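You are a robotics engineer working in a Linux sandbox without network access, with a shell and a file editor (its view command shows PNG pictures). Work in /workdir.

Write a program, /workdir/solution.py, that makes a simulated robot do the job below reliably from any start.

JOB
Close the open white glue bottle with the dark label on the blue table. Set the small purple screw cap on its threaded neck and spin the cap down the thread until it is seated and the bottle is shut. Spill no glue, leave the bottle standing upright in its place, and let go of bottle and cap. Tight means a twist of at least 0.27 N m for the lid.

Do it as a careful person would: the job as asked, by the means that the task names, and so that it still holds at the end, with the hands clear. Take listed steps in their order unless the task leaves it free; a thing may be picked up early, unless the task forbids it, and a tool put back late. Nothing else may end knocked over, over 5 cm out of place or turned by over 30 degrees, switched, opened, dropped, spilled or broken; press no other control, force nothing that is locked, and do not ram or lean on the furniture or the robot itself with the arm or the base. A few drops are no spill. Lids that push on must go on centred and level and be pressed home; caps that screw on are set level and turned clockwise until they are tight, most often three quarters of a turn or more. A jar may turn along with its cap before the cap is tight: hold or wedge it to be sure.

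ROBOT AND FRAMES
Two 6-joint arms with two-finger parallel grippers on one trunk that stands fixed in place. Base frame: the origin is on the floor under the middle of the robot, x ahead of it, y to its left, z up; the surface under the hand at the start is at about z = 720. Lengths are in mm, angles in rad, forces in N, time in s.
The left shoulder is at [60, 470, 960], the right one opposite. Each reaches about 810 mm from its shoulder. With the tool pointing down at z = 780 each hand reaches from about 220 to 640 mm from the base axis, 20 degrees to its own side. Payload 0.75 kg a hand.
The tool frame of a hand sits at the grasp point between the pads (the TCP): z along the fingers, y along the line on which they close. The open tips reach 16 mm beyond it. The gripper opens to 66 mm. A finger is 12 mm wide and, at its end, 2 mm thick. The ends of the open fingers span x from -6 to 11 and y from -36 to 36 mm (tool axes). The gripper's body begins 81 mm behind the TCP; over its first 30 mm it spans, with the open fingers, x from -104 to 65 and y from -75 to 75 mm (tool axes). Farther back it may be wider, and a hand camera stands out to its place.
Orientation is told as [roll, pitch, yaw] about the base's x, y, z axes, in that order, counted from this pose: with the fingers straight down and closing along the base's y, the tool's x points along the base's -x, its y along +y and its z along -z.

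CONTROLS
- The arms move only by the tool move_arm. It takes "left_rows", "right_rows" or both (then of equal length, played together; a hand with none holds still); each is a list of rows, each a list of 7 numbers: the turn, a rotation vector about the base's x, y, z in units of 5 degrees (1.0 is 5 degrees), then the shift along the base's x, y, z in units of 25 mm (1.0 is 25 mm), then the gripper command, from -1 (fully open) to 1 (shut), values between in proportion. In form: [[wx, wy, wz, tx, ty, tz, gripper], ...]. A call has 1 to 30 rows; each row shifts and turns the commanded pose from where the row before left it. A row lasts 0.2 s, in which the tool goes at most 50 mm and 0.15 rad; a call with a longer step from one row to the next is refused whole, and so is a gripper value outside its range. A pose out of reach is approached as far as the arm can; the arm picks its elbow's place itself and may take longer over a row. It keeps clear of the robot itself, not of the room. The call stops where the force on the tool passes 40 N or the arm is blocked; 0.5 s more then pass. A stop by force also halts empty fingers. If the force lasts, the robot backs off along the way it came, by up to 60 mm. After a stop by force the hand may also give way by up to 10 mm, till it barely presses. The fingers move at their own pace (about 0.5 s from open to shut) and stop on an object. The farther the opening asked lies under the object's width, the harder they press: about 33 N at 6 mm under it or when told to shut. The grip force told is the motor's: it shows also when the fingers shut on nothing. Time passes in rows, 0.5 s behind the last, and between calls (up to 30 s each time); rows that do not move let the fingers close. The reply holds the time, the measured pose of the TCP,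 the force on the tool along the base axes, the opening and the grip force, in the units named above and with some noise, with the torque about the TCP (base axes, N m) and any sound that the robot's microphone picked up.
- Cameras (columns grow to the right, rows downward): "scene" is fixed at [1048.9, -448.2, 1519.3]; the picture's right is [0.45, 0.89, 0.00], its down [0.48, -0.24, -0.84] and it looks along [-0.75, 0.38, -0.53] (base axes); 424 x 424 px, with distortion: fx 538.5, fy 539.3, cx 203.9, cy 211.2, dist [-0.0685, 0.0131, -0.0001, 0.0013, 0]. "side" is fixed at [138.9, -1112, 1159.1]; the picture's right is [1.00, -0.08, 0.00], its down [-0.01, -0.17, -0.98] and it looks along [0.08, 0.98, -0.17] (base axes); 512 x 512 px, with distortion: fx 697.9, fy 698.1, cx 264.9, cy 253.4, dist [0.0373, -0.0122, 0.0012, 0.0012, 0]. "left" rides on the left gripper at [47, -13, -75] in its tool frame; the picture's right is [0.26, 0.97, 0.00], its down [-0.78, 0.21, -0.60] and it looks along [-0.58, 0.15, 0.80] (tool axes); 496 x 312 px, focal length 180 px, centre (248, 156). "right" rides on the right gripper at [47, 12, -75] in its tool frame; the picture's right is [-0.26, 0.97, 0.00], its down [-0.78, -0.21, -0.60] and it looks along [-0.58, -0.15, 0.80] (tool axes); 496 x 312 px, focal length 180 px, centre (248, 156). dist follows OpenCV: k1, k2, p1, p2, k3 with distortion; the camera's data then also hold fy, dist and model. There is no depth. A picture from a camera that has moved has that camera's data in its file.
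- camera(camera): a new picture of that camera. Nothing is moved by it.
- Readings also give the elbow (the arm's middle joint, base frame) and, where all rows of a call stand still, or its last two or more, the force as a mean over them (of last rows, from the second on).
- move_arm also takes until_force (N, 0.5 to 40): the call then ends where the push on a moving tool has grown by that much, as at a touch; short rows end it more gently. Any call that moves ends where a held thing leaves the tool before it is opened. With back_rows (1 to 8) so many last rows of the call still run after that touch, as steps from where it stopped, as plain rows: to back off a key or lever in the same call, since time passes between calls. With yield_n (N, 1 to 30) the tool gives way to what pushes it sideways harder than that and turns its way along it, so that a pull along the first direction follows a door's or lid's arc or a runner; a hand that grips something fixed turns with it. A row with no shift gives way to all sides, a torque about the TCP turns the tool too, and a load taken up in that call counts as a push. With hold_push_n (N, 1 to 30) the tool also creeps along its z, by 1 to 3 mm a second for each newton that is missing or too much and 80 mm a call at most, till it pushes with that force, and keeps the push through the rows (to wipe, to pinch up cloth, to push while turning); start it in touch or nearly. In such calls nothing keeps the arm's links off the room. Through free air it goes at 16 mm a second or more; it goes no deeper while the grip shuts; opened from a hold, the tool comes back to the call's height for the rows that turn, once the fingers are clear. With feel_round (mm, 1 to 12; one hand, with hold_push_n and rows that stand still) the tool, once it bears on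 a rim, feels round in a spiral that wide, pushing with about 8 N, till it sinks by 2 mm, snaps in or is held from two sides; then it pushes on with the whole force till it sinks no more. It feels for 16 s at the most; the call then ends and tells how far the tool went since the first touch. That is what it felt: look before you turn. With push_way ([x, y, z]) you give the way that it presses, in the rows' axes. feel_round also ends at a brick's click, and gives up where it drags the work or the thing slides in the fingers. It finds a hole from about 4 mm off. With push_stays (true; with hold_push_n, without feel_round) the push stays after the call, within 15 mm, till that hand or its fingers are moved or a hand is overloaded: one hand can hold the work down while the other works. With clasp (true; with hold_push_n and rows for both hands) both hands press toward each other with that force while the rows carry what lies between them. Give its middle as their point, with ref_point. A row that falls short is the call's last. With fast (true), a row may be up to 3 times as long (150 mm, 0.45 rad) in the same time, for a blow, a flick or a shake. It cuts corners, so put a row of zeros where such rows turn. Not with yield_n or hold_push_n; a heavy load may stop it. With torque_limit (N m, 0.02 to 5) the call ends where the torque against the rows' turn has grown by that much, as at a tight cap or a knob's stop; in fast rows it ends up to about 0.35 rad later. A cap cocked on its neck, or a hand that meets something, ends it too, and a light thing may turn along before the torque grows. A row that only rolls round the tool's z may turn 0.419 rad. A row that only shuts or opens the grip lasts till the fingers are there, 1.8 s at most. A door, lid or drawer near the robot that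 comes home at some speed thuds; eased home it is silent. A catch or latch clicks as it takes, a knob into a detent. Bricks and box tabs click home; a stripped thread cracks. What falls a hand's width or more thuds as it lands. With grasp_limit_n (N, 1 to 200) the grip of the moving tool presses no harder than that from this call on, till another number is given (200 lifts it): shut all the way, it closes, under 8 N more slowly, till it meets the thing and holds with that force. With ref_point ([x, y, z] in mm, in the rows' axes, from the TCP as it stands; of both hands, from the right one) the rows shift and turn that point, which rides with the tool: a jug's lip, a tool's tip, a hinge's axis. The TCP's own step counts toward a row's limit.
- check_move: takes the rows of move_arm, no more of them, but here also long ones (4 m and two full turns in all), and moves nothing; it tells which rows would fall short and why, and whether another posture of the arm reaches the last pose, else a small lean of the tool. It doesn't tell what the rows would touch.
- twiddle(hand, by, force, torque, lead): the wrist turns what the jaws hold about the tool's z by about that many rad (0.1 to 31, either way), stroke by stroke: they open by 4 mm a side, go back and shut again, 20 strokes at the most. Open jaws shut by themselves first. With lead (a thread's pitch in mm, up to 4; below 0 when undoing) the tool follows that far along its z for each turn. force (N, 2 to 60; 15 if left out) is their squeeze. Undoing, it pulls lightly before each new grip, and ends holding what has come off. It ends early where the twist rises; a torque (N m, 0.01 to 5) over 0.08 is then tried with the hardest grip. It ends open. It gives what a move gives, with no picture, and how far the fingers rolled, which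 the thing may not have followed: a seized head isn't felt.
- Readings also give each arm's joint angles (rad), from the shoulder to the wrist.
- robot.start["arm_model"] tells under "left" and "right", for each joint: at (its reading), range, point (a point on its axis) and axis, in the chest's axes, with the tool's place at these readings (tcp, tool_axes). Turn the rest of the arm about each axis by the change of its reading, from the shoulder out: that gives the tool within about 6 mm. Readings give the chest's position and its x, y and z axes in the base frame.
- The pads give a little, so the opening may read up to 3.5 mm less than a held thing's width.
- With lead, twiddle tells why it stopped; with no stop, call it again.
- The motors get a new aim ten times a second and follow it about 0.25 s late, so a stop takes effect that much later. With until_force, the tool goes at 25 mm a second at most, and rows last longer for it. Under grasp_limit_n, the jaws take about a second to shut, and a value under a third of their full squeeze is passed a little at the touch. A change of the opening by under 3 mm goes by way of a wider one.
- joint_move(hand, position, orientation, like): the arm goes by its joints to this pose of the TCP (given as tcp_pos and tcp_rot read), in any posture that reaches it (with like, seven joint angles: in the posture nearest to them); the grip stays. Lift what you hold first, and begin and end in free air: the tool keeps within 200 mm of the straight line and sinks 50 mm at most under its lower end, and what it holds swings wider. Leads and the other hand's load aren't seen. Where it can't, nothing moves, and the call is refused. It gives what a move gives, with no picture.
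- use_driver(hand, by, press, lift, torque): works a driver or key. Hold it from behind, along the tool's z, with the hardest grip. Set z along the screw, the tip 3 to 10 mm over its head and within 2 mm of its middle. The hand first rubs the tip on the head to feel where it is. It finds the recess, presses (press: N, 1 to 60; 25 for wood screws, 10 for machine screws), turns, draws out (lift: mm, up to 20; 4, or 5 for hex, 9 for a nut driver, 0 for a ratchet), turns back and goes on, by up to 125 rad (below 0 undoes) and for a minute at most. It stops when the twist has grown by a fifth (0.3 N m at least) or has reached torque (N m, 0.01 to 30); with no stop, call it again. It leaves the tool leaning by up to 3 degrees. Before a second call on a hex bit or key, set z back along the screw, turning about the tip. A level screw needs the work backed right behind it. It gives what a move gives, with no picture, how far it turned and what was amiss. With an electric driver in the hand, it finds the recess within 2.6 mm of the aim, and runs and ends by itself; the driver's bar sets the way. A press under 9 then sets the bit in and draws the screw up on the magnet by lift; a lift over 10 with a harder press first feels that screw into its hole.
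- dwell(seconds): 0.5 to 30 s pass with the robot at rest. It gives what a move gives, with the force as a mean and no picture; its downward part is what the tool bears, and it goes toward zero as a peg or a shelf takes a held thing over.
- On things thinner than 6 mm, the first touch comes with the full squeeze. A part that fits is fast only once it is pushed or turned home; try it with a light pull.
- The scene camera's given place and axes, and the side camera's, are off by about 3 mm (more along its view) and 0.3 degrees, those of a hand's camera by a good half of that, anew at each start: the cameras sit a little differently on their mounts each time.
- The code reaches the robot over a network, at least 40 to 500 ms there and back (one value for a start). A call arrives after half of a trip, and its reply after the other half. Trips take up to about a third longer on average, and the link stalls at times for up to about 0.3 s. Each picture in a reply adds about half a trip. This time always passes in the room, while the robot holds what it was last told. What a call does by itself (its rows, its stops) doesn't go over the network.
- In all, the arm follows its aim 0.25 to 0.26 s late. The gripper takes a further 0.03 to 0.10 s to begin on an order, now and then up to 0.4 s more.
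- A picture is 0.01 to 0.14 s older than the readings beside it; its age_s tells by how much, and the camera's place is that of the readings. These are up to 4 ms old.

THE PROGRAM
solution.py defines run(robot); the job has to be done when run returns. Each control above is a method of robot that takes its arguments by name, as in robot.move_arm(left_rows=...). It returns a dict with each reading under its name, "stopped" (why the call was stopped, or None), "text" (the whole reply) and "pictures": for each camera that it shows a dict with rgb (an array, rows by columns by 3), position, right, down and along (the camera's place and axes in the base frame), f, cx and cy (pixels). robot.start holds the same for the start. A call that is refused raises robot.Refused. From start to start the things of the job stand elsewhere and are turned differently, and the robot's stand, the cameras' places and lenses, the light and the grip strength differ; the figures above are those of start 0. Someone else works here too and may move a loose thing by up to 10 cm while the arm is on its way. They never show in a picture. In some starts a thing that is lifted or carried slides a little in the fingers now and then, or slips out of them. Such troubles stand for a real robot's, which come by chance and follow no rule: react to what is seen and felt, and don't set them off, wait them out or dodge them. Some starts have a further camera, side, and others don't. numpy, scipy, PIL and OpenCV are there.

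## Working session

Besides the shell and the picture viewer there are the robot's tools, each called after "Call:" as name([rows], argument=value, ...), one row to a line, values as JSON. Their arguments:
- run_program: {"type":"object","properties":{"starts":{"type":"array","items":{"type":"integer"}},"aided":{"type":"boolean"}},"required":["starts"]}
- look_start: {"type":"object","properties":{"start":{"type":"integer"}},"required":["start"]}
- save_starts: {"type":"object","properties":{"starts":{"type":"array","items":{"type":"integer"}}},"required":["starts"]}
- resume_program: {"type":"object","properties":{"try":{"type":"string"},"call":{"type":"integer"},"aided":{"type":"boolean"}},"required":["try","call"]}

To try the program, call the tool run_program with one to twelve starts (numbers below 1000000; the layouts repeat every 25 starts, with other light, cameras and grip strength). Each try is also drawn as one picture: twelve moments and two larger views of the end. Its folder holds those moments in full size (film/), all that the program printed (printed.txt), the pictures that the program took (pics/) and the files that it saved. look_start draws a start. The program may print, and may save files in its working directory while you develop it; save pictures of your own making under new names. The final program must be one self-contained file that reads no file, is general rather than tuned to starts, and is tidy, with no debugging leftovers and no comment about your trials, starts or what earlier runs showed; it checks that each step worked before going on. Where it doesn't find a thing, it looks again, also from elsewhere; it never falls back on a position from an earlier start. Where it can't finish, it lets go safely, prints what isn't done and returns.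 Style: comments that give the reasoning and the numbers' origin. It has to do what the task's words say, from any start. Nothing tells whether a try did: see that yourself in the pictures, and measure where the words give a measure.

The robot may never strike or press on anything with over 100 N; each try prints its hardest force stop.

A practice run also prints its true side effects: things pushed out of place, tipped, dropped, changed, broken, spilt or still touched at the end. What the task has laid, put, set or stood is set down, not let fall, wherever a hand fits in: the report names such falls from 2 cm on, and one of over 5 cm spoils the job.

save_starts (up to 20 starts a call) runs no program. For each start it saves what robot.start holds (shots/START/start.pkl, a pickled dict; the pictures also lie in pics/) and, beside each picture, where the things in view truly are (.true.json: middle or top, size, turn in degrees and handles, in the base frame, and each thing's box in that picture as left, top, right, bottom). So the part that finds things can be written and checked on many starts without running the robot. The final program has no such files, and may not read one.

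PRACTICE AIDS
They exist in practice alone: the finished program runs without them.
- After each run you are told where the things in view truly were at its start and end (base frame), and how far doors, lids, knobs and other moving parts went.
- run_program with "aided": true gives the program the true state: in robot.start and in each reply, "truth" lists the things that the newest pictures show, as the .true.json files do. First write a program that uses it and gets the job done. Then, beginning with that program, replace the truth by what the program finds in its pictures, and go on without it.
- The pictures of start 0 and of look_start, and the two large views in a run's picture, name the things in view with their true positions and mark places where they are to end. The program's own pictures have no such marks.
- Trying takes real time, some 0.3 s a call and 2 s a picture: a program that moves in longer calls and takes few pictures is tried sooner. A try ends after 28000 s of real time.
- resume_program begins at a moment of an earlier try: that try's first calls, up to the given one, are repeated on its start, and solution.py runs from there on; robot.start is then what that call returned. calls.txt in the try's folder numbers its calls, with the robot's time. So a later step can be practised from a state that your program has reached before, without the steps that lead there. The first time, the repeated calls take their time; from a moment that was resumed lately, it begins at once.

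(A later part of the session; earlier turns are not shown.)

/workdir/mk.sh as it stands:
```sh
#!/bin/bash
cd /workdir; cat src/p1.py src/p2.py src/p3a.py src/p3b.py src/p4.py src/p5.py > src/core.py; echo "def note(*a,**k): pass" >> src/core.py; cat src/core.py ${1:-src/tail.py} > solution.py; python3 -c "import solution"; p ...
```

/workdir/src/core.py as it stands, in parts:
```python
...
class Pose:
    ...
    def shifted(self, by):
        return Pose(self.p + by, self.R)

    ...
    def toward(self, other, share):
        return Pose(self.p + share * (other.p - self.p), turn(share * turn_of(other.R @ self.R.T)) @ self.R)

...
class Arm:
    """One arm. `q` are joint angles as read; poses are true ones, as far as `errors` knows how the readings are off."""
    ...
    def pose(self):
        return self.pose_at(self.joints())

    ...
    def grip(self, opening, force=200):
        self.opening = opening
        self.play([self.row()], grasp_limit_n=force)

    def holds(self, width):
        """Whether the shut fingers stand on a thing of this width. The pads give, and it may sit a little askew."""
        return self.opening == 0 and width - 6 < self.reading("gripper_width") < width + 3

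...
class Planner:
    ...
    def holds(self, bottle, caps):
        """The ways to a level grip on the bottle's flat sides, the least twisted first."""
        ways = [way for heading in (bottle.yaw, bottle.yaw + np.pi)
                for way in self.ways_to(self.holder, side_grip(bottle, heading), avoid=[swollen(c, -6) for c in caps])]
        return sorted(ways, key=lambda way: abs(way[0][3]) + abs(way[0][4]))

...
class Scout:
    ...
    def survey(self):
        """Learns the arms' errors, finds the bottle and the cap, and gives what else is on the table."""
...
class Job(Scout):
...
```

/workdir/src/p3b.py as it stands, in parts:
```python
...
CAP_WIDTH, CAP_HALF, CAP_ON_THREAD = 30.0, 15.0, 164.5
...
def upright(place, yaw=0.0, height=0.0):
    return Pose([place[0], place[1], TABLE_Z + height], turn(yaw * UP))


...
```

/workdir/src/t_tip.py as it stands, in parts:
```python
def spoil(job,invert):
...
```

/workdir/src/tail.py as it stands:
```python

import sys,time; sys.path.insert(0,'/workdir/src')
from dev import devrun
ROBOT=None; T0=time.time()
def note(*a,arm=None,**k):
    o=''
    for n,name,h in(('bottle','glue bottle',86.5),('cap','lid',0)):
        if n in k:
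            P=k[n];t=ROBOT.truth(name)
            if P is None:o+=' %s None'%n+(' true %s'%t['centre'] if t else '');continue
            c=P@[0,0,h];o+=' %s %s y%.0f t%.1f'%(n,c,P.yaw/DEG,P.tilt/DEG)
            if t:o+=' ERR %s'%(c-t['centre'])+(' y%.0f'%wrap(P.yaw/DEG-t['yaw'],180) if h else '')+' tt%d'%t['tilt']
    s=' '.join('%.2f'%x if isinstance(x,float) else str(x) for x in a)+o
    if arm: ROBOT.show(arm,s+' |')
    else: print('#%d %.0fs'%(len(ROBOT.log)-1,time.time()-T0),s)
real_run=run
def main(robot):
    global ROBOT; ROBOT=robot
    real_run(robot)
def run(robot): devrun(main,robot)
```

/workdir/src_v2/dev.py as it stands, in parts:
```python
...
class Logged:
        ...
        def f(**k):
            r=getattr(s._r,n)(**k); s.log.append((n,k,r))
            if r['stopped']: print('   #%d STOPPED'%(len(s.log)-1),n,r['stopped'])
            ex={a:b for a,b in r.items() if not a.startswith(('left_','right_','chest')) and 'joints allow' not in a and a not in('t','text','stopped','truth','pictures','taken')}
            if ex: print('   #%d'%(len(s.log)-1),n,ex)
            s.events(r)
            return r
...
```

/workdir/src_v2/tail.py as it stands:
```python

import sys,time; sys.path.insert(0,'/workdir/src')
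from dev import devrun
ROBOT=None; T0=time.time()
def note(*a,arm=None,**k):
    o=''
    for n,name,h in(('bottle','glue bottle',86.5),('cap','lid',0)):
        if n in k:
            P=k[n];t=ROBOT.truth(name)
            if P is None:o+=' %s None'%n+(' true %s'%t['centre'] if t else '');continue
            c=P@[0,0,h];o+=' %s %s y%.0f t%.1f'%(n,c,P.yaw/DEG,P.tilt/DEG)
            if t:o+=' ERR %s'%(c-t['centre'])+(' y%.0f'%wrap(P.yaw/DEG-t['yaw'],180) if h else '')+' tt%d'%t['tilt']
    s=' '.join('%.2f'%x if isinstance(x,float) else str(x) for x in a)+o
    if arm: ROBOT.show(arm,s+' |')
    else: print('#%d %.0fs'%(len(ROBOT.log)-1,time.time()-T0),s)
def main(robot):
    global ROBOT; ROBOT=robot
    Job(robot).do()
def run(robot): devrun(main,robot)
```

```bash
cd /workdir; cat > src/t_fault.py <<'E'

import fcntl
def pop_fault():
    with open('/workdir/faults.txt','r+') as f:
        fcntl.flock(f,fcntl.LOCK_EX); L=f.read().split('\n'); f.seek(0); f.truncate(); f.write('\n'.join(L[1:])); return L[0].split()
plain_run=real_run
def faulty(robot):
    F=pop_fault(); print('FAULTS',F)
    def due(name):
        if name in F: F.remove(name); print('   FAULT',name); return True
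    def drop(arm): arm.grip(50); arm.grip(0)
    go=Arm.go; survey=Job.survey; ready=Job.ready_cap
    def go2(arm,*goals,**k):
        if arm.holds(CAP_WIDTH) and arm.side=='right' and not arm.laden:
            z=arm.pose().p[2]
            if z<760 and goals[-1].p[2]>900 and due('droplow'): go(arm,goals[0]); drop(arm); return 'dropped'
            if z>940 and goals[-1].p[2]>940 and due('drophigh'): go(arm,arm.pose().toward(goals[0],.3)); drop(arm); return 'dropped'
            if 935<z<955 and goals[-1].p[2]<935 and due('dropneck'): drop(arm); return 'dropped'
            if 910<z<925 and k.get('touching') and due('dropenter'): drop(arm); return 'dropped'
        if arm.laden and k.get('step')==9 and due('slipbottle'):
            go(arm,goals[0]); arm.grip(66); go(arm,arm.pose().shifted(-55*arm.pose().z)); arm.grip(0); return 'dropped'
        return go(arm,*goals,**k)
    def survey2(job):
        room=survey(job)
        if due('movebottle'): job.bottle=upright(job.bottle.p+[-30,-50,0],job.bottle.yaw+.3)
        if due('nudgebottle'): job.bottle=upright(job.bottle.p+25*job.bottle.R[:,0],job.bottle.yaw)
        if due('movecap'): job.cap=job.cap.shifted([-40,-50,0])
        return room
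    def ready2(job):
        if due('invert'): spoil(job,True)
        ready(job)
    Arm.go=go2; Job.survey=survey2; Job.ready_cap=ready2
    plain_run(robot)
real_run=faulty
E
sed -n '1,/^def tiptest/p' src/t_tip.py | head -n -1 > /tmp/spoil.py; cat src/tail.py /tmp/spoil.py src/t_fault.py > src/tail_fault.py; ./mk.sh src/tail_fault.py; printf 'droplow movebottle\ndrophigh nudgebottle\ndropneck movecap\ndropenter slipbottle\ninvert\ndrophigh\n' > faults.txt
cat > brief.sh <<'E'
#!/bin/bash
n=${1:-$(ls /workdir/runs | tail -1 | cut -d_ -f1)}
for d in /workdir/runs/${n}*; do echo "== ${d##*/}"; grep -a -E "FAULT|EVENT|STOPPED|heard|refused|Could not|Not done|is shut|Error|None|sought|by top|work spot|felt" $d/out.txt | cut -c1-${2:-150}; done
E
chmod +x brief.sh
```

```text
(no output)
```

Call:
run_program(starts=[19,20,21,23,24,22], aided=true)

```text
start 19: the program ran to its end; ended at 645 s after 472 calls; force stops 0; side effects: none; picture: runs/022_start19/film.png
truly, at the start (base frame, mm): glue bottle middle [467.0, 175.0, 806.0], turned 45.0 degrees; lid middle [410.0, -70.0, 735.0], turned 180.0 degrees; cleaner spray trigger middle [520.0, -340.0, 900.0], turned to -0.0 degrees (shut 0.0, open 20.0); cleaner spray middle [520.0, -370.0, 832.0], turned -90.0 degrees
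truly, at the end (base frame, mm): glue bottle middle [468.0, 174.0, 806.0], turned 44.0 degrees; lid middle [468.0, 174.0, 882.0], turned 79.0 degrees; cleaner spray trigger middle [520.0, -340.0, 900.0], turned to -0.0 degrees (shut 0.0, open 20.0); cleaner spray middle [520.0, -370.0, 832.0], turned -90.0 degrees
truly, parts that move: cleaner spray trigger turns from 0 (shut) to 20 (open) degrees: -0 at the start, -0 to -0 on the way, -0 at the end

start 20: the program ran to its end; ended at 697 s after 676 calls; force stops 0; side effects: none; picture: runs/022_start20/film.png
truly, at the start (base frame, mm): glue bottle middle [294.0, 89.0, 806.0], turned -87.0 degrees; lid middle [410.0, -120.0, 735.0], turned 180.0 degrees; cleaner spray trigger middle [520.0, -390.0, 900.0], turned to -0.0 degrees (shut 0.0, open 20.0); cleaner spray middle [520.0, -420.0, 832.0], turned -90.0 degrees
truly, at the end (base frame, mm): glue bottle middle [294.0, 86.0, 806.0], turned -86.0 degrees; cleaner spray trigger middle [520.0, -390.0, 900.0], turned to -0.0 degrees (shut 0.0, open 20.0); lid middle [300.0, 21.0, 735.0], turned -139.0 degrees; cleaner spray middle [520.0, -420.0, 832.0], turned -90.0 degrees
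truly, parts that move: cleaner spray trigger turns from 0 (shut) to 20 (open) degrees: -0 at the start, -0 to -0 on the way, -0 at the end

start 21: the program ran to its end; ended at 385 s after 368 calls; force stops 0; side effects: none; picture: runs/022_start21/film.png
truly, at the start (base frame, mm): glue bottle middle [313.0, 126.0, 806.0], turned -64.0 degrees; lid middle [410.0, -70.0, 735.0], turned 180.0 degrees; cleaner spray trigger middle [520.0, -340.0, 900.0], turned to -0.0 degrees (shut 0.0, open 20.0); cleaner spray middle [520.0, -370.0, 832.0], turned -90.0 degrees; ankle boot middle [638.0, 310.0, 772.0], turned -179.0 degrees
truly, at the end (base frame, mm): glue bottle middle [312.0, 125.0, 806.0], turned -64.0 degrees; lid middle [312.0, 125.0, 882.0], turned -20.0 degrees; cleaner spray trigger middle [520.0, -340.0, 900.0], turned to -0.0 degrees (shut 0.0, open 20.0); cleaner spray middle [520.0, -370.0, 832.0], turned -90.0 degrees
truly, parts that move: cleaner spray trigger turns from 0 (shut) to 20 (open) degrees: -0 at the start, -0 to -0 on the way, -0 at the end

start 23: the program ran to its end; ended at 304 s after 261 calls; force stops 0; side effects: none; picture: runs/022_start23/film.png
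truly, at the start (base frame, mm): glue bottle middle [314.0, -17.0, 806.0], turned 146.0 degrees; cleaner spray trigger middle [520.0, -339.0, 900.0], turned to -0.0 degrees (shut 0.0, open 20.0); lid middle [410.0, -70.0, 735.0], turned -180.0 degrees; cleaner spray middle [520.0, -370.0, 832.0], turned -90.0 degrees
truly, at the end (base frame, mm): glue bottle middle [316.0, -15.0, 806.0], turned 144.0 degrees; cleaner spray trigger middle [520.0, -339.0, 900.0], turned to -0.0 degrees (shut 0.0, open 20.0); lid middle [316.0, -15.0, 882.0], turned -38.0 degrees; cleaner spray middle [520.0, -370.0, 832.0], turned -90.0 degrees
truly, parts that move: cleaner spray trigger turns from 0 (shut) to 20 (open) degrees: -0 at the start, -0 to -0 on the way, -0 at the end

start 24: the program ran to its end; ended at 241 s after 228 calls; force stops 0; side effects: none; picture: runs/022_start24/film.png
truly, at the start (base frame, mm): glue bottle middle [300.0, 80.0, 806.0], turned 34.0 degrees; lid middle [460.0, -70.0, 735.0], turned 180.0 degrees; cleaner spray trigger middle [570.0, -340.0, 900.0], turned to -0.0 degrees (shut 0.0, open 20.0)
truly, at the end (base frame, mm): glue bottle middle [298.0, 79.0, 806.0], turned 35.0 degrees; lid middle [298.0, 79.0, 882.0], turned -106.0 degrees; cleaner spray trigger middle [570.0, -340.0, 900.0], turned to -0.0 degrees (shut 0.0, open 20.0); cleaner spray middle [570.0, -370.0, 832.0], turned -90.0 degrees
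truly, parts that move: cleaner spray trigger turns from 0 (shut) to 20 (open) degrees: -0 at the start, -0 to -0 on the way, -0 at the end

start 22: the program ran to its end; ended at 248 s after 260 calls; force stops 0; side effects: none; picture: runs/022_start22/film.png
truly, at the start (base frame, mm): glue bottle middle [338.0, -10.0, 806.0], turned 89.0 degrees; cleaner spray trigger middle [520.0, -289.0, 900.0], turned to -0.0 degrees (shut 0.0, open 20.0); lid middle [410.0, -20.0, 735.0], turned -180.0 degrees; cleaner spray middle [520.0, -320.0, 832.0], turned -90.0 degrees
truly, at the end (base frame, mm): glue bottle middle [340.0, -11.0, 806.0], turned 93.0 degrees; cleaner spray trigger middle [520.0, -289.0, 900.0], turned to -0.0 degrees (shut 0.0, open 20.0); lid middle [340.0, -11.0, 882.0], turned -44.0 degrees; cleaner spray middle [520.0, -320.0, 832.0], turned -90.0 degrees; bar of soap middle [510.0, -445.0, 735.0], turned -90.0 degrees
truly, parts that move: cleaner spray trigger turns from 0 (shut) to 20 (open) degrees: -0 at the start, -0 to -0 on the way, -0 at the end
```

```bash
cd /workdir; ./brief.sh
```

```text
== 022_start19
FAULTS ['invert']
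   FAULT invert
#43 cap gripped [-0.6 -4.2  7.2] cap None true [410.0, -66.0, 735.0] | [408.  -63.5 740.6] z [42.5  0.6] F -1 -3 5 Tz 0.06 w 28.2 28.3 <410 -66 735 y-
#56 99s sought [ 0.5 -0.9 -0. ] cap [419.1 -59.5 735.4] y168 t90.0 ERR [1.1 4.5 0.4] tt90
#88 151s sought [ 0. -1. -0.] cap [420.  -59.  735.3] y93 t90.0 ERR [2.  3.  0.3] tt90
#108 cap gripped [ 0.  -0.9  5.7] cap None true [419.0, -63.0, 735.0] | [420.5 -54.4 738.1] z [  0.9 -42.5] F -8 7 6 Tz 0.1 w 28.2 28.7 <419 -63 735 y
#121 217s sought [-0. -0. -1.] cap [418.9 -61.4 735.9] y-20 t180.0 ERR [0.9 2.6 0.9] tt180
#141 cap gripped [-0.3 -0.8  6.2] cap None true [418.0, -64.0, 735.0] | [416.3 -60.7 740.5] z [42.5  0.2] F -5 -11 8 Tz 0.16 w 28.6 27.2 <418 -64 735 
#154 261s sought [0. 1. 0.] cap [426.5 -60.9 735.4] y87 t90.0 ERR [2.5 2.1 0.4] tt90
#174 cap gripped [ 0.2 -1.1  5.8] cap None true [426.0, -64.0, 736.0] | [427.1 -56.6 738.6] z [ -1.3 -42.5] F -8 8 5 Tz 0.21 w 28.2 27.4 <426 -64 736 
#187 305s sought [ 0. -0.  1.] cap [419.2 -59.9 735.3] y12 t0.0 ERR [2.2 2.1 0.3] tt0
#216 342s work spot bottle [280.  -20.  806.5] y-93 t0.0 ERR [-185.  -196.    -0.5] y41 tt1
#468 787s sought bottle [470.3 176.5 806.5] y44 t0.0 ERR [2.3 2.5 0.5] y0 tt0
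#472 792s sought [0. 0. 1.] cap [471.2 175.3 883.8] y1 t0.0 ERR [3.2 1.3 1.8] tt0
The bottle is shut and stands in its place.
== 022_start20
FAULTS ['dropneck', 'movecap']
   FAULT movecap
#51 85s work spot bottle [280.  -20.  806.5] y85 t0.0 ERR [ -16.  -109.    -0.5] y-9 tt0
#85 131s see cap None true [410.0, -120.0, 735.0]
#90 138s sought [ 0. -0.  1.] cap [ 414.8 -122.   736.3] y20 t0.0 ERR [ 4.8 -2.   1.3] tt0
   FAULT dropneck
   #119 EVENT lid [289.  10. 938.] -> [339.  82. 739.] y 157.0 t 170 at t= 132.9
   #120 EVENT lid [339.  82. 739.] -> [344.  86. 735.] y 139.0 t 180 at t= 134.3
#131 226s sought [ 0.9 -0.5  0. ] cap [350.4  83.6 735.5] y-54 t90.0 ERR [ 6.4 -2.4  0.5] tt180
#177 278s sought [ 0. -0. -1.] cap [349.7  83.9 735.9] y16 t180.0 ERR [ 5.7 -2.1  0.9] tt180
#210 322s sought [-0.1 -1.  -0. ] cap [299.4  24.3 735.1] y97 t90.0 ERR [ 4.4 -0.7  0.1] tt90
#230 cap gripped [0.6 2.4 6. ] cap None true [297.0, 25.0, 735.0] | [300.7  19.6 740.2] z [ 2.7 42.6] F -3 -4 7 Tz -0.06 w 28.2 23.6 <297 25 735 y0 t9
#243 367s sought [0. 0. 1.] cap [303.7  19.2 735.3] y3 t0.0 ERR [ 3.7 -1.8  0.3] tt0
#243 371s by top left bottle [290.8 225.6 806.5] y93 t0.0 ERR [ 34.8 -42.4   0.5] y19 tt0
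   #281 EVENT glue bottle [265. 254. 808.] -> [250. 261. 806.] y -84.0 t 0 at t= 326.4
#287 457s by top left bottle [287.2 218.9 806.5] y92 t0.0 ERR [ 37.2 -42.1   0.5] y-4 tt0
#331 622s by top left bottle [259.8 253.2 806.5] y73 t0.0 ERR [ 5.8 -2.8  0.5] y-10 tt0
#375 908s by top left bottle [259.4 252.8 806.5] y73 t0.0 ERR [ 4.4 -2.2  0.5] y2 tt0
#419 1075s by top left bottle [290.2 214.5 806.5] y92 t0.0 ERR [ 36.2 -41.5   0.5] y20 tt0
#463 1131s by top left bottle [293.1 213.9 806.5] y92 t0.0 ERR [ 5.1 -2.1  0.5] y0 tt0
#507 1173s by top left bottle [293.5 213.2 806.5] y92 t0.0 ERR [ 4.5 -2.8  0.5] y2 tt0
#551 1215s by top left bottle [294.4 211.5 806.5] y92 t0.0 ERR [ 5.4 -2.5  0.5] y2 tt0
Could not go on: the bottle could not be taken.
#672 1335s sought bottle [298.3  84.4 806.5] y97 t0.0 ERR [ 4.3 -1.6  0.5] y3 tt0
#676 1339s sought [ 0. -0.  1.] cap [304.   19.  735.2] y-11 t0.0 ERR [ 4.  -2.   0.2] tt0
Not done: the cap is not on the bottle; the cap is not tight.
== 022_start21
FAULTS ['dropenter', 'slipbottle']
#22 48s by top left bottle [309.  125.9 806.5] y76 t0.0 ERR [-4.  -0.1  0.5] y-40 tt0
   FAULT slipbottle
   #54 EVENT glue bottle [313. 127. 812.] -> [312. 127. 806.] y -67.0 t 0 at t= 65.6
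#60 leg 0.00 None bottle None true [312.0, 127.0, 806.0] | [307.7 126.9 952.8] z [ 0.4 -0.1] F -1 2 -10 Tz 0.0 w 0.0 19.5 <410 -70 735 y180 t0> <312 1
#67 98s by top left bottle [307.9 127.6 806.5] y76 t0.0 ERR [-4.1  0.6  0.5] y-37 tt0
#139 198s work spot bottle [280.  -20.  806.5] y71 t0.0 ERR [ -36.  -146.    -0.5] y-6 tt2
   #149 EVENT glue bottle [305.  37. 809.] -> [309.  69. 807.] y -106.0 t 2 at t= 155.4
#183 345s work spot bottle [280.  -20.  806.5] y71 t0.0 ERR [-30.  -89.   -0.5] y-4 tt1
   FAULT dropenter
#255 520s sought [-0. -0.  1.] cap [282.1 -23.1 884.6] y12 t0.0 ERR [-5.9 -0.1 -0.4] tt0
#315 639s by top left bottle [309.  125.9 806.5] y117 t0.0 ERR [-6.  -1.1  0.5] y40 tt0
#364 716s sought bottle [307.9 125.  806.5] y117 t0.0 ERR [-4.1  0.   0.5] y1 tt0
#368 720s sought [-0.  0.  1.] cap [308.5 125.  883.2] y0 t0.0 ERR [-3.5  0.   1.2] tt0
The bottle is shut and stands in its place.
== 022_start22
FAULTS ['drophigh', 'nudgebottle']
   FAULT nudgebottle
#34 59s sought bottle [333.3  -8.2 806.5] y91 t0.0 ERR [-4.7  1.8  0.5] y2 tt0
#62 85s work spot bottle [260.  -20.  806.5] y67 t0.0 ERR [-80.  -10.    0.5] y-23 tt0
   FAULT drophigh
   #113 move_arm {'heard': 'thud'}
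   #113 EVENT lid [367. -20. 955.] -> [367. -20. 735.] y -176.0 t 0 at t= 109.2
#122 173s sought [ 0. -0.  1.] cap [362.4 -17.7 735.1] y-11 t0.0 ERR [-4.6  2.3  0.1] tt0
#126 178s work spot bottle [240.    0.  806.5] y66 t0.0 ERR [-25.   27.   -0.5] y-1 tt0
#256 353s sought bottle [335.4  -9.3 806.5] y93 t0.0 ERR [-4.6  1.7  0.5] y0 tt0
#260 355s sought [ 0. -0.  1.] cap [335.1  -9.6 883. ] y-6 t0.0 ERR [-4.9  1.4  1. ] tt0
The bottle is shut and stands in its place.
== 022_start23
FAULTS ['drophigh']
#22 34s by top left bottle [308.9 -17.6 806.5] y107 t0.0 ERR [-5.1 -0.6  0.5] y-39 tt0
   FAULT drophigh
   #119 move_arm {'heard': 'thud'}
   #119 EVENT lid [387. -55. 952.] -> [387. -55. 735.] y -177.0 t 0 at t= 133.4
#128 197s sought [0. 0. 1.] cap [381.2 -56.1 735.3] y-15 t0.0 ERR [-5.8 -1.1  0.3] tt0
   #161 STOPPED move_arm stopped in row 5 (right hand): it sank and bears again, or is held from two sides; the commanded pose is now the measured one
#161 felt 162.72 | [318.7 -22.1 889.2] z [-4.1 22.7] F 2 3 3 Tz 0.01 w 28.5 26.3 <324 -18 885 y-169 t1> <323 -20 807 y109 t1>
#206 326s by top left bottle [308.9 -17.6 806.5] y145 t0.0 ERR [-15.1   0.4   0.5] y41 tt0
#257 373s sought bottle [310.9 -16.5 806.5] y144 t0.0 ERR [-5.1 -1.5  0.5] y-0 tt0
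#261 376s sought [ 0. -0.  1.] cap [309.8 -17.6 883.2] y-2 t0.0 ERR [-6.2 -2.6  1.2] tt0
The bottle is shut and stands in its place.
== 022_start24
FAULTS ['droplow', 'movebottle']
   FAULT movebottle
#29 57s see 0.00 bottle None true [300.0, 80.0, 806.0]
#34 63s sought bottle [302.   80.6 806.5] y34 t0.0 ERR [2.  0.6 0.5] y0 tt0
#62 89s work spot bottle [320.  -40.  806.5] y102 t0.0 ERR [  19.  -119.    -0.5] y67 tt0
   FAULT droplow
   #112 EVENT lid [462. -69. 786.] -> [462. -69. 735.] y 180.0 t 0 at t= 111.5
#122 179s sought [-0. -0.  1.] cap [464.2 -68.1 735.1] y-13 t0.0 ERR [2.2 0.9 0.1] tt0
   #213 EVENT lid [303.  85. 882.] -> [298.  79. 882.] y -106.0 t 0 at t= 229.1
#224 337s sought bottle [300.5  79.5 806.5] y34 t0.0 ERR [2.5 0.5 0.5] y-1 tt0
#228 340s sought [0. 0. 1.] cap [300.2  79.5 883.3] y-2 t0.0 ERR [2.2 0.5 1.3] tt0
The bottle is shut and stands in its place.
```

```bash
cd /workdir; cp -r src src_v3; ls; wc -l src/*.py; cat mk.sh
```

```text
an1.py
an10.py
an11.py
an12.py
an13.py
an14.py
an15.py
an16.py
an17.py
an2.py
an3.py
an4.py
an5.py
an6.py
an7.py
an8.py
an9.py
brief.sh
dv.py
ed.py
faults.txt
jt.py
last.sh
mk.sh
mkcapset.py
pcap.py
pic.py
pics
runs
seg.py
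sets
shots
shw.py
slides.py
solution.py
src
src_v2
src_v3
start0
summ.py
  1602 src/core.py
    35 src/dev.py
    81 src/lib0.py
   318 src/p1.py
   263 src/p2.py
   106 src/p3a.py
   174 src/p3b.py
   231 src/p4.py
   509 src/p5.py
    34 src/t_fault.py
    24 src/t_tip.py
    20 src/tail.py
    68 src/tail_fault.py
   117 src/vis0.py
    51 src/x1.py
    32 src/x2.py
    19 src/x3.py
    22 src/x4.py
  3706 total
#!/bin/bash
cd /workdir; cat src/p1.py src/p2.py src/p3a.py src/p3b.py src/p4.py src/p5.py > src/core.py; echo "def note(*a,**k): pass" >> src/core.py; cat src/core.py ${1:-src/tail.py} > solution.py; python3 -c "import solution"; python3 -m pyflakes src/core.py 2>/dev/null
```

```bash
cd /workdir; cat src/p4.py
```

```text
# ---------------------------------------------------------------- planning

# The holding hand comes in almost level and pinches the flat sides 90 mm up, just under the shoulder. Its
# lower camera then clears a cap on the table, and its upper housing stays under the other hand.
HOLD_HEIGHT, HOLD_DIP, HOLD_DEPTH = 90.0, 8 * DEG, 8.0
TOP_GRIP_HEIGHT = 166.0     # the tips, 16 mm lower, end well above the shoulder
CAP_GRIP_HEIGHT = 7.0       # above the cap's middle: the tips end 6 mm above its rim, and so above the table
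CARRY_LIFT = 11.0           # an open bottle is carried low: off the table, but not far to fall
OVER_NECK_Z = 948.0         # from here the camera sees the whole mouth past the held cap
CAP_OPENING = 52.0
FINGERS = 2 * len(FINGER_BALLS)
# A quarter turn of the hand about its closing line, between the two leans at which its cameras just clear the table.
TIP_DIPS = (42, 132)


def side_grip(bottle, heading):
    axes = tool_axes(heading, HOLD_DIP)
    return Pose(bottle.p + HOLD_HEIGHT * UP + HOLD_DEPTH * axes[:, 2], axes)


def cap_grip(middle, axes):
    return Pose(middle - CAP_GRIP_HEIGHT * axes[:, 2], axes)


def cap_in(hand, held):
    """Where a hand is meant to have the cap that it holds as `held`: at its grip's middle."""
    return Pose(hand.p + CAP_GRIP_HEIGHT * hand.z, hand.R @ held.R)


def both_ways(most, step):
    """Angles from 0 outward, in rad."""
    return np.array(sorted(range(-most, most + 1, step), key=abs)) * DEG


def swollen(balls, by):
    return balls + [0, 0, 0, by]


class Planner:
    """Chooses grips and places. The left hand holds the bottle; the right, which must point straight down
    to turn the cap, only reaches the near middle of the table that way, so the bottle is brought there."""

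    def __init__(self, holder, turner, room, care):
        self.holder, self.turner, self.room = holder, turner, room
        self.care = care        # the share of the usual margins that is kept

    def clear(self, arm, q, avoid=(), between=(), opening=OPEN):
        """Whether a posture is clear of the room, of `avoid`, and but for the fingers of `between`."""
        balls = arm.balls(q, opening)
        to_plate = np.linalg.norm(balls[:, :3] - balls[:, :3].clip(*PLATE), axis=1) - balls[:, 3]
        to_table = balls[FINGERS:, 2] - balls[FINGERS:, 3] - TABLE_Z
        return (min(to_plate.min() / 16, to_table.min() / 8, self.room.gap(balls) / 12) > self.care
                and all(gap_between(balls, others) > 6 * self.care for others in avoid)
                and all(gap_between(balls[FINGERS:], others) > 6 * self.care for others in between))

    def passable(self, arm, start, goals, **obstacles):
        """The joint angles along straight lines through the goals, if all are at ease and clear."""
        if not (arm.ease(start) > self.care and self.clear(arm, start, **obstacles)):
            return None
        path = [start] + arm.line(goals, 20, start)
        if np.abs(np.diff(path, axis=0)).max(initial=0) > 0.4 or any(arm.ease(q) < self.care for q in path[::-1]):
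            return None
        return path if all(self.clear(arm, q, **obstacles) for q in path[::-1]) else None

    def ways_to(self, arm, hand, **obstacles):
        """The ways to come down to a grip from above, each as (posture there, posture above)."""
        for q in arm.postures(hand):
            path = self.passable(arm, q, arm.way_up(hand), **obstacles)
            if path:
                yield q, path[-1]

    # ------------------------------------------------------------ the bottle

    def holds(self, bottle, caps):
        """The ways to a level grip on the bottle's flat sides, the least twisted first."""
        ways = [way for heading in (bottle.yaw, bottle.yaw + np.pi)
                for way in self.ways_to(self.holder, side_grip(bottle, heading), avoid=[swollen(c, -6) for c in caps])]
        return sorted(ways, key=lambda way: abs(way[0][3]) + abs(way[0][4]))

    def route(self, arm, q, bottle, goal, caps):
        """Standing poses, some 20 mm or 10 degrees apart, by which the bottle held with posture q gets
        to `goal`, straight or round what is in the way. None if there are none."""
        grip, middle = bottle.inverse() @ arm.pose_at(q), bottle.toward(goal, 0.5)
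        across = unit(np.cross(goal.p - bottle.p + 1e-3, UP))

        def leeway(pose):
            balls = placed(BOTTLE_BALLS, pose)
            return np.array([self.room.gap(balls), self.room.inset(balls) + 10] + [gap_between(balls, c) for c in caps])

        # It may start or end nearer to something than it should pass.
        needed = np.minimum(15, np.minimum(leeway(bottle), leeway(goal)) - 2)
        for aside in (0, 40, -40, 80, -80, 120, -120):
            stops = [bottle]
            for end in (middle.shifted(aside * across), goal):
                way, start = end.minus(stops[-1]), stops[-1]
                count = int(max(length(way[:3]) / 20, length(way[3:]) / (10 * DEG))) + 1
                stops += [start.toward(end, (k + 1) / count) for k in range(count)]
            hands = [stop.shifted(CARRY_LIFT * UP) @ grip for stop in stops] + [goal @ grip] + arm.way_up(goal @ grip)
            if all(np.all(leeway(stop) > needed) for stop in stops) and self.passable(arm, q, hands):
                return stops
        return None

    def bottle_spot(self, bottle, q, cap, spots, suits):
        """A standing pose, on the first of these spots that `suits`, to which the level hand can carry the bottle."""
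        arm, caps = self.holder, [placed(CAP_BALLS, cap)]
        heading = bearing(arm.pose_at(q).z)
        for spot in spots:
            outward = bearing(spot - arm.shoulder[:2])
            now = wrap(heading - outward)
            for swivel in sorted(both_ways(60, 15), key=lambda angle: abs(angle) + 0.5 * abs(angle - now)):
                goal = upright(spot, bottle.yaw + swivel - now)
                there = arm.solve(side_grip(goal, outward + swivel), q)
                if (self.room.has_spot(placed(BOTTLE_BALLS, goal)) and self.passable(arm, there, [])
                        and suits(goal, there) and self.route(arm, q, bottle, goal, caps)):
                    return goal
        return None

    def round_work(self, bottle, q, spare):
        """What the turning arm must keep off. The other arm gets more room than the bottle does."""
        return [swollen(placed(BOTTLE_BALLS, bottle), spare), swollen(self.holder.balls(q, BOTTLE_THICKNESS), 8 + spare)]

    def fit_for_work(self, bottle, q, cap, spare=0):
        """Whether the cap can be fetched and turned, with `spare` mm to spare, while the bottle is held here."""
        over = Pose([*bottle.p[:2], OVER_NECK_Z], tool_axes(0, 90 * DEG))
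        return (self.turner.stretch(over) < WRIST_REACH - 8 * self.care - spare
                and any(self.cap_grips(cap, self.round_work(bottle, q, spare))))

    def work_spot(self, bottle, q, cap):
        """Where to cap the bottle, now held with posture q; None if nowhere."""
        if self.fit_for_work(bottle, q, cap):
            return bottle

        def cost(spot):
            # A short way counts, but so do a turning arm that is well bent and room round the cap.
            return (length(spot - bottle.p[:2]) + 2 * max(length(spot - self.turner.shoulder[:2]) - 500, 0)
                    + 3 * max(135 - length(spot - cap.p[:2]), 0) + 2 * max(self.room.near_edge + 70 - spot[0], 0))

        spots = [spot for spot in np.mgrid[240:520:20, -300:60:20].reshape(2, -1).T
                 if length(spot - self.turner.shoulder[:2]) < 530 and length(spot - cap.p[:2]) > 100]
        return self.bottle_spot(bottle, q, cap, sorted(spots, key=cost),
                                lambda goal, there: self.fit_for_work(goal, there, cap, 8 * self.care))

    def side_spot(self, bottle, q, cap):
        """Where the bottle can stand out of the way, on the holding hand's side, while the cap is seen to."""
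        spots = [spot for spot in np.mgrid[260:580:30, 90:300:30].reshape(2, -1).T if length(spot - cap.p[:2]) > 200]
        return self.bottle_spot(bottle, q, cap, sorted(spots, key=lambda spot: length(spot - bottle.p[:2])),
                                lambda goal, _: self.holds(goal, []))

    def top_move(self, bottle, goal, caps):
        """A way to take the bottle by its top and stand it as `goal`: (arm, grip, posture above), or None."""
        half = wrap(goal.yaw - bottle.yaw) / 2
        for dip, arm, swivel in product((90, 75, 60, 45, 30), (self.holder, self.turner), both_ways(40, 20)):
            heading = bearing(bottle.p - arm.shoulder) - half + swivel
            hand = Pose(bottle.p + TOP_GRIP_HEIGHT * UP, tool_axes(heading, dip * DEG))
            for q, above in self.ways_to(arm, hand, between=[placed(BOTTLE_BALLS, bottle)]):
                if arm.stretch(hand) < WRIST_REACH - 12 and self.route(arm, q, bottle, goal, caps):
                    return arm, hand, above
        return None

    def handy_stand(self, bottle, caps):
        """How a bottle that the level hand can't take (66 mm across the jaws, say) should be stood first."""
        inward = unit(np.array([400.0, 80.0]) - bottle.p[:2] + 1e-3)      # mid table, on the holding hand's side
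        for shift, way in [(0, 0)] + list(product((50, 100, 150), both_ways(120, 60))):
            spot = bottle.p[:2] + shift * turn(way * UP)[:2, :2] @ inward
            outward = bearing(spot - self.holder.shoulder[:2])
            turns = {swivel: wrap(outward + swivel * DEG - bottle.yaw, np.pi) for swivel in range(-60, 41, 10)}
            for swivel in sorted(turns, key=lambda s: abs(turns[s]) / DEG + s * s / 60):
                # It must still do if the turn comes out 8 degrees off.
                goal, *others = (upright(spot, bottle.yaw + turns[swivel] + off * DEG) for off in (0, -8, 8))
                if all(self.holds(pose, caps) for pose in [goal] + others) and self.top_move(bottle, goal, caps):
                    return goal
        return None

    def hold_step(self, bottle, caps, suits):
        """Toward a level grip whose posture `suits`: (None, the way to it), or (how to stand the bottle first, None)."""
        way = next((way for way in self.holds(bottle, caps) if suits(way[0])), None)
        stand = None if way else self.handy_stand(bottle, caps)
        return (stand, way) if way or stand else None

    # ------------------------------------------------------------ the cap

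    def cap_grips(self, cap, avoid=()):
        """The right hand's ways to take the standing cap: (grip, posture above). It leans as little as will do."""
        arm = self.turner
        for dip, swivel in product((90, 82, 74, 66), both_ways(140, 20)):
            hand = cap_grip(cap.p, tool_axes(bearing(cap.p - arm.shoulder) + swivel, dip * DEG))
            if arm.stretch(hand) < WRIST_REACH - 8:
                for _, above in self.ways_to(arm, hand, avoid=avoid, opening=CAP_OPENING):
                    yield hand, above

    def cap_moves(self, cap, avoid, grips):
        """Ways to take the cap and set it down in the right hand's easy reach: (arm, grip, posture above, poses
        of the hand to the end). `grips` are the heading, the dip and the dip at the end to choose from."""
        spots = [upright(spot, 0, CAP_HALF) for spot in np.mgrid[260:520:40, -260:40:40].reshape(2, -1).T
                 if 350 < length(spot - self.turner.shoulder[:2]) < 550]
        spots = [spot.p for spot in spots if self.room.has_spot(swollen(placed(CAP_BALLS, spot), 45))
                 and all(gap_between(placed(CAP_BALLS, spot), others) > 60 for others in avoid)]
        spots.sort(key=lambda spot: length(spot - cap.p))
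        obstacles = dict(avoid=avoid, opening=CAP_OPENING)
        for (heading, dip, end_dip), arm in product(grips, (self.turner, self.holder)):
            hand = cap_grip(cap.p, tool_axes(heading, dip * DEG))
            for q, above in self.ways_to(arm, hand, **obstacles):
                for spot, swivel in product(spots, both_ways(120, 30)):
                    end = cap_grip(spot, tool_axes(heading + swivel, end_dip * DEG))
                    poses = [hand.shifted(35 * UP), end.shifted(35 * UP), end]
                    if (any(self.ways_to(arm, end, **obstacles))
                            and self.passable(arm, q, poses + arm.way_up(end), **obstacles)):
                        yield arm, hand, above, poses

    def cap_tips(self, cap, avoid):
        """Ways to tip the cap by a quarter turn: from its top onto its side, or from its side onto its rim."""
        flat, back = TIP_DIPS
        if lies(cap):
            grips = [(bearing(-cap.z), flat, back), (bearing(cap.z), back, flat)]
        else:
            grips = [(heading, *dips) for heading in both_ways(180, 30) for dips in ((flat, back), (back, flat))]
        return self.cap_moves(cap, avoid, grips)

    def cap_step(self, cap, bottle):
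        """One move toward a cap that stands on its rim where the right hand can take it, or None."""
        avoid = [swollen(placed(BOTTLE_BALLS, bottle), 10)]
        headings = bearing(cap.z) + np.array([0, 2, 1, 3]) * np.pi / 2 if lies(cap) else both_ways(180, 30)
        shifts = self.cap_moves(cap, avoid, [(heading, dip, dip) for dip in (90, 70, 110, 45) for heading in headings])
        for move in shifts if stands(cap) else chain(self.cap_tips(cap, avoid), shifts):
            _, hand, _, poses = move
            after = poses[-1] @ hand.inverse() @ cap
            if any(self.cap_grips(after) if stands(after) else self.cap_tips(after, avoid)):
                return move
        return None
```

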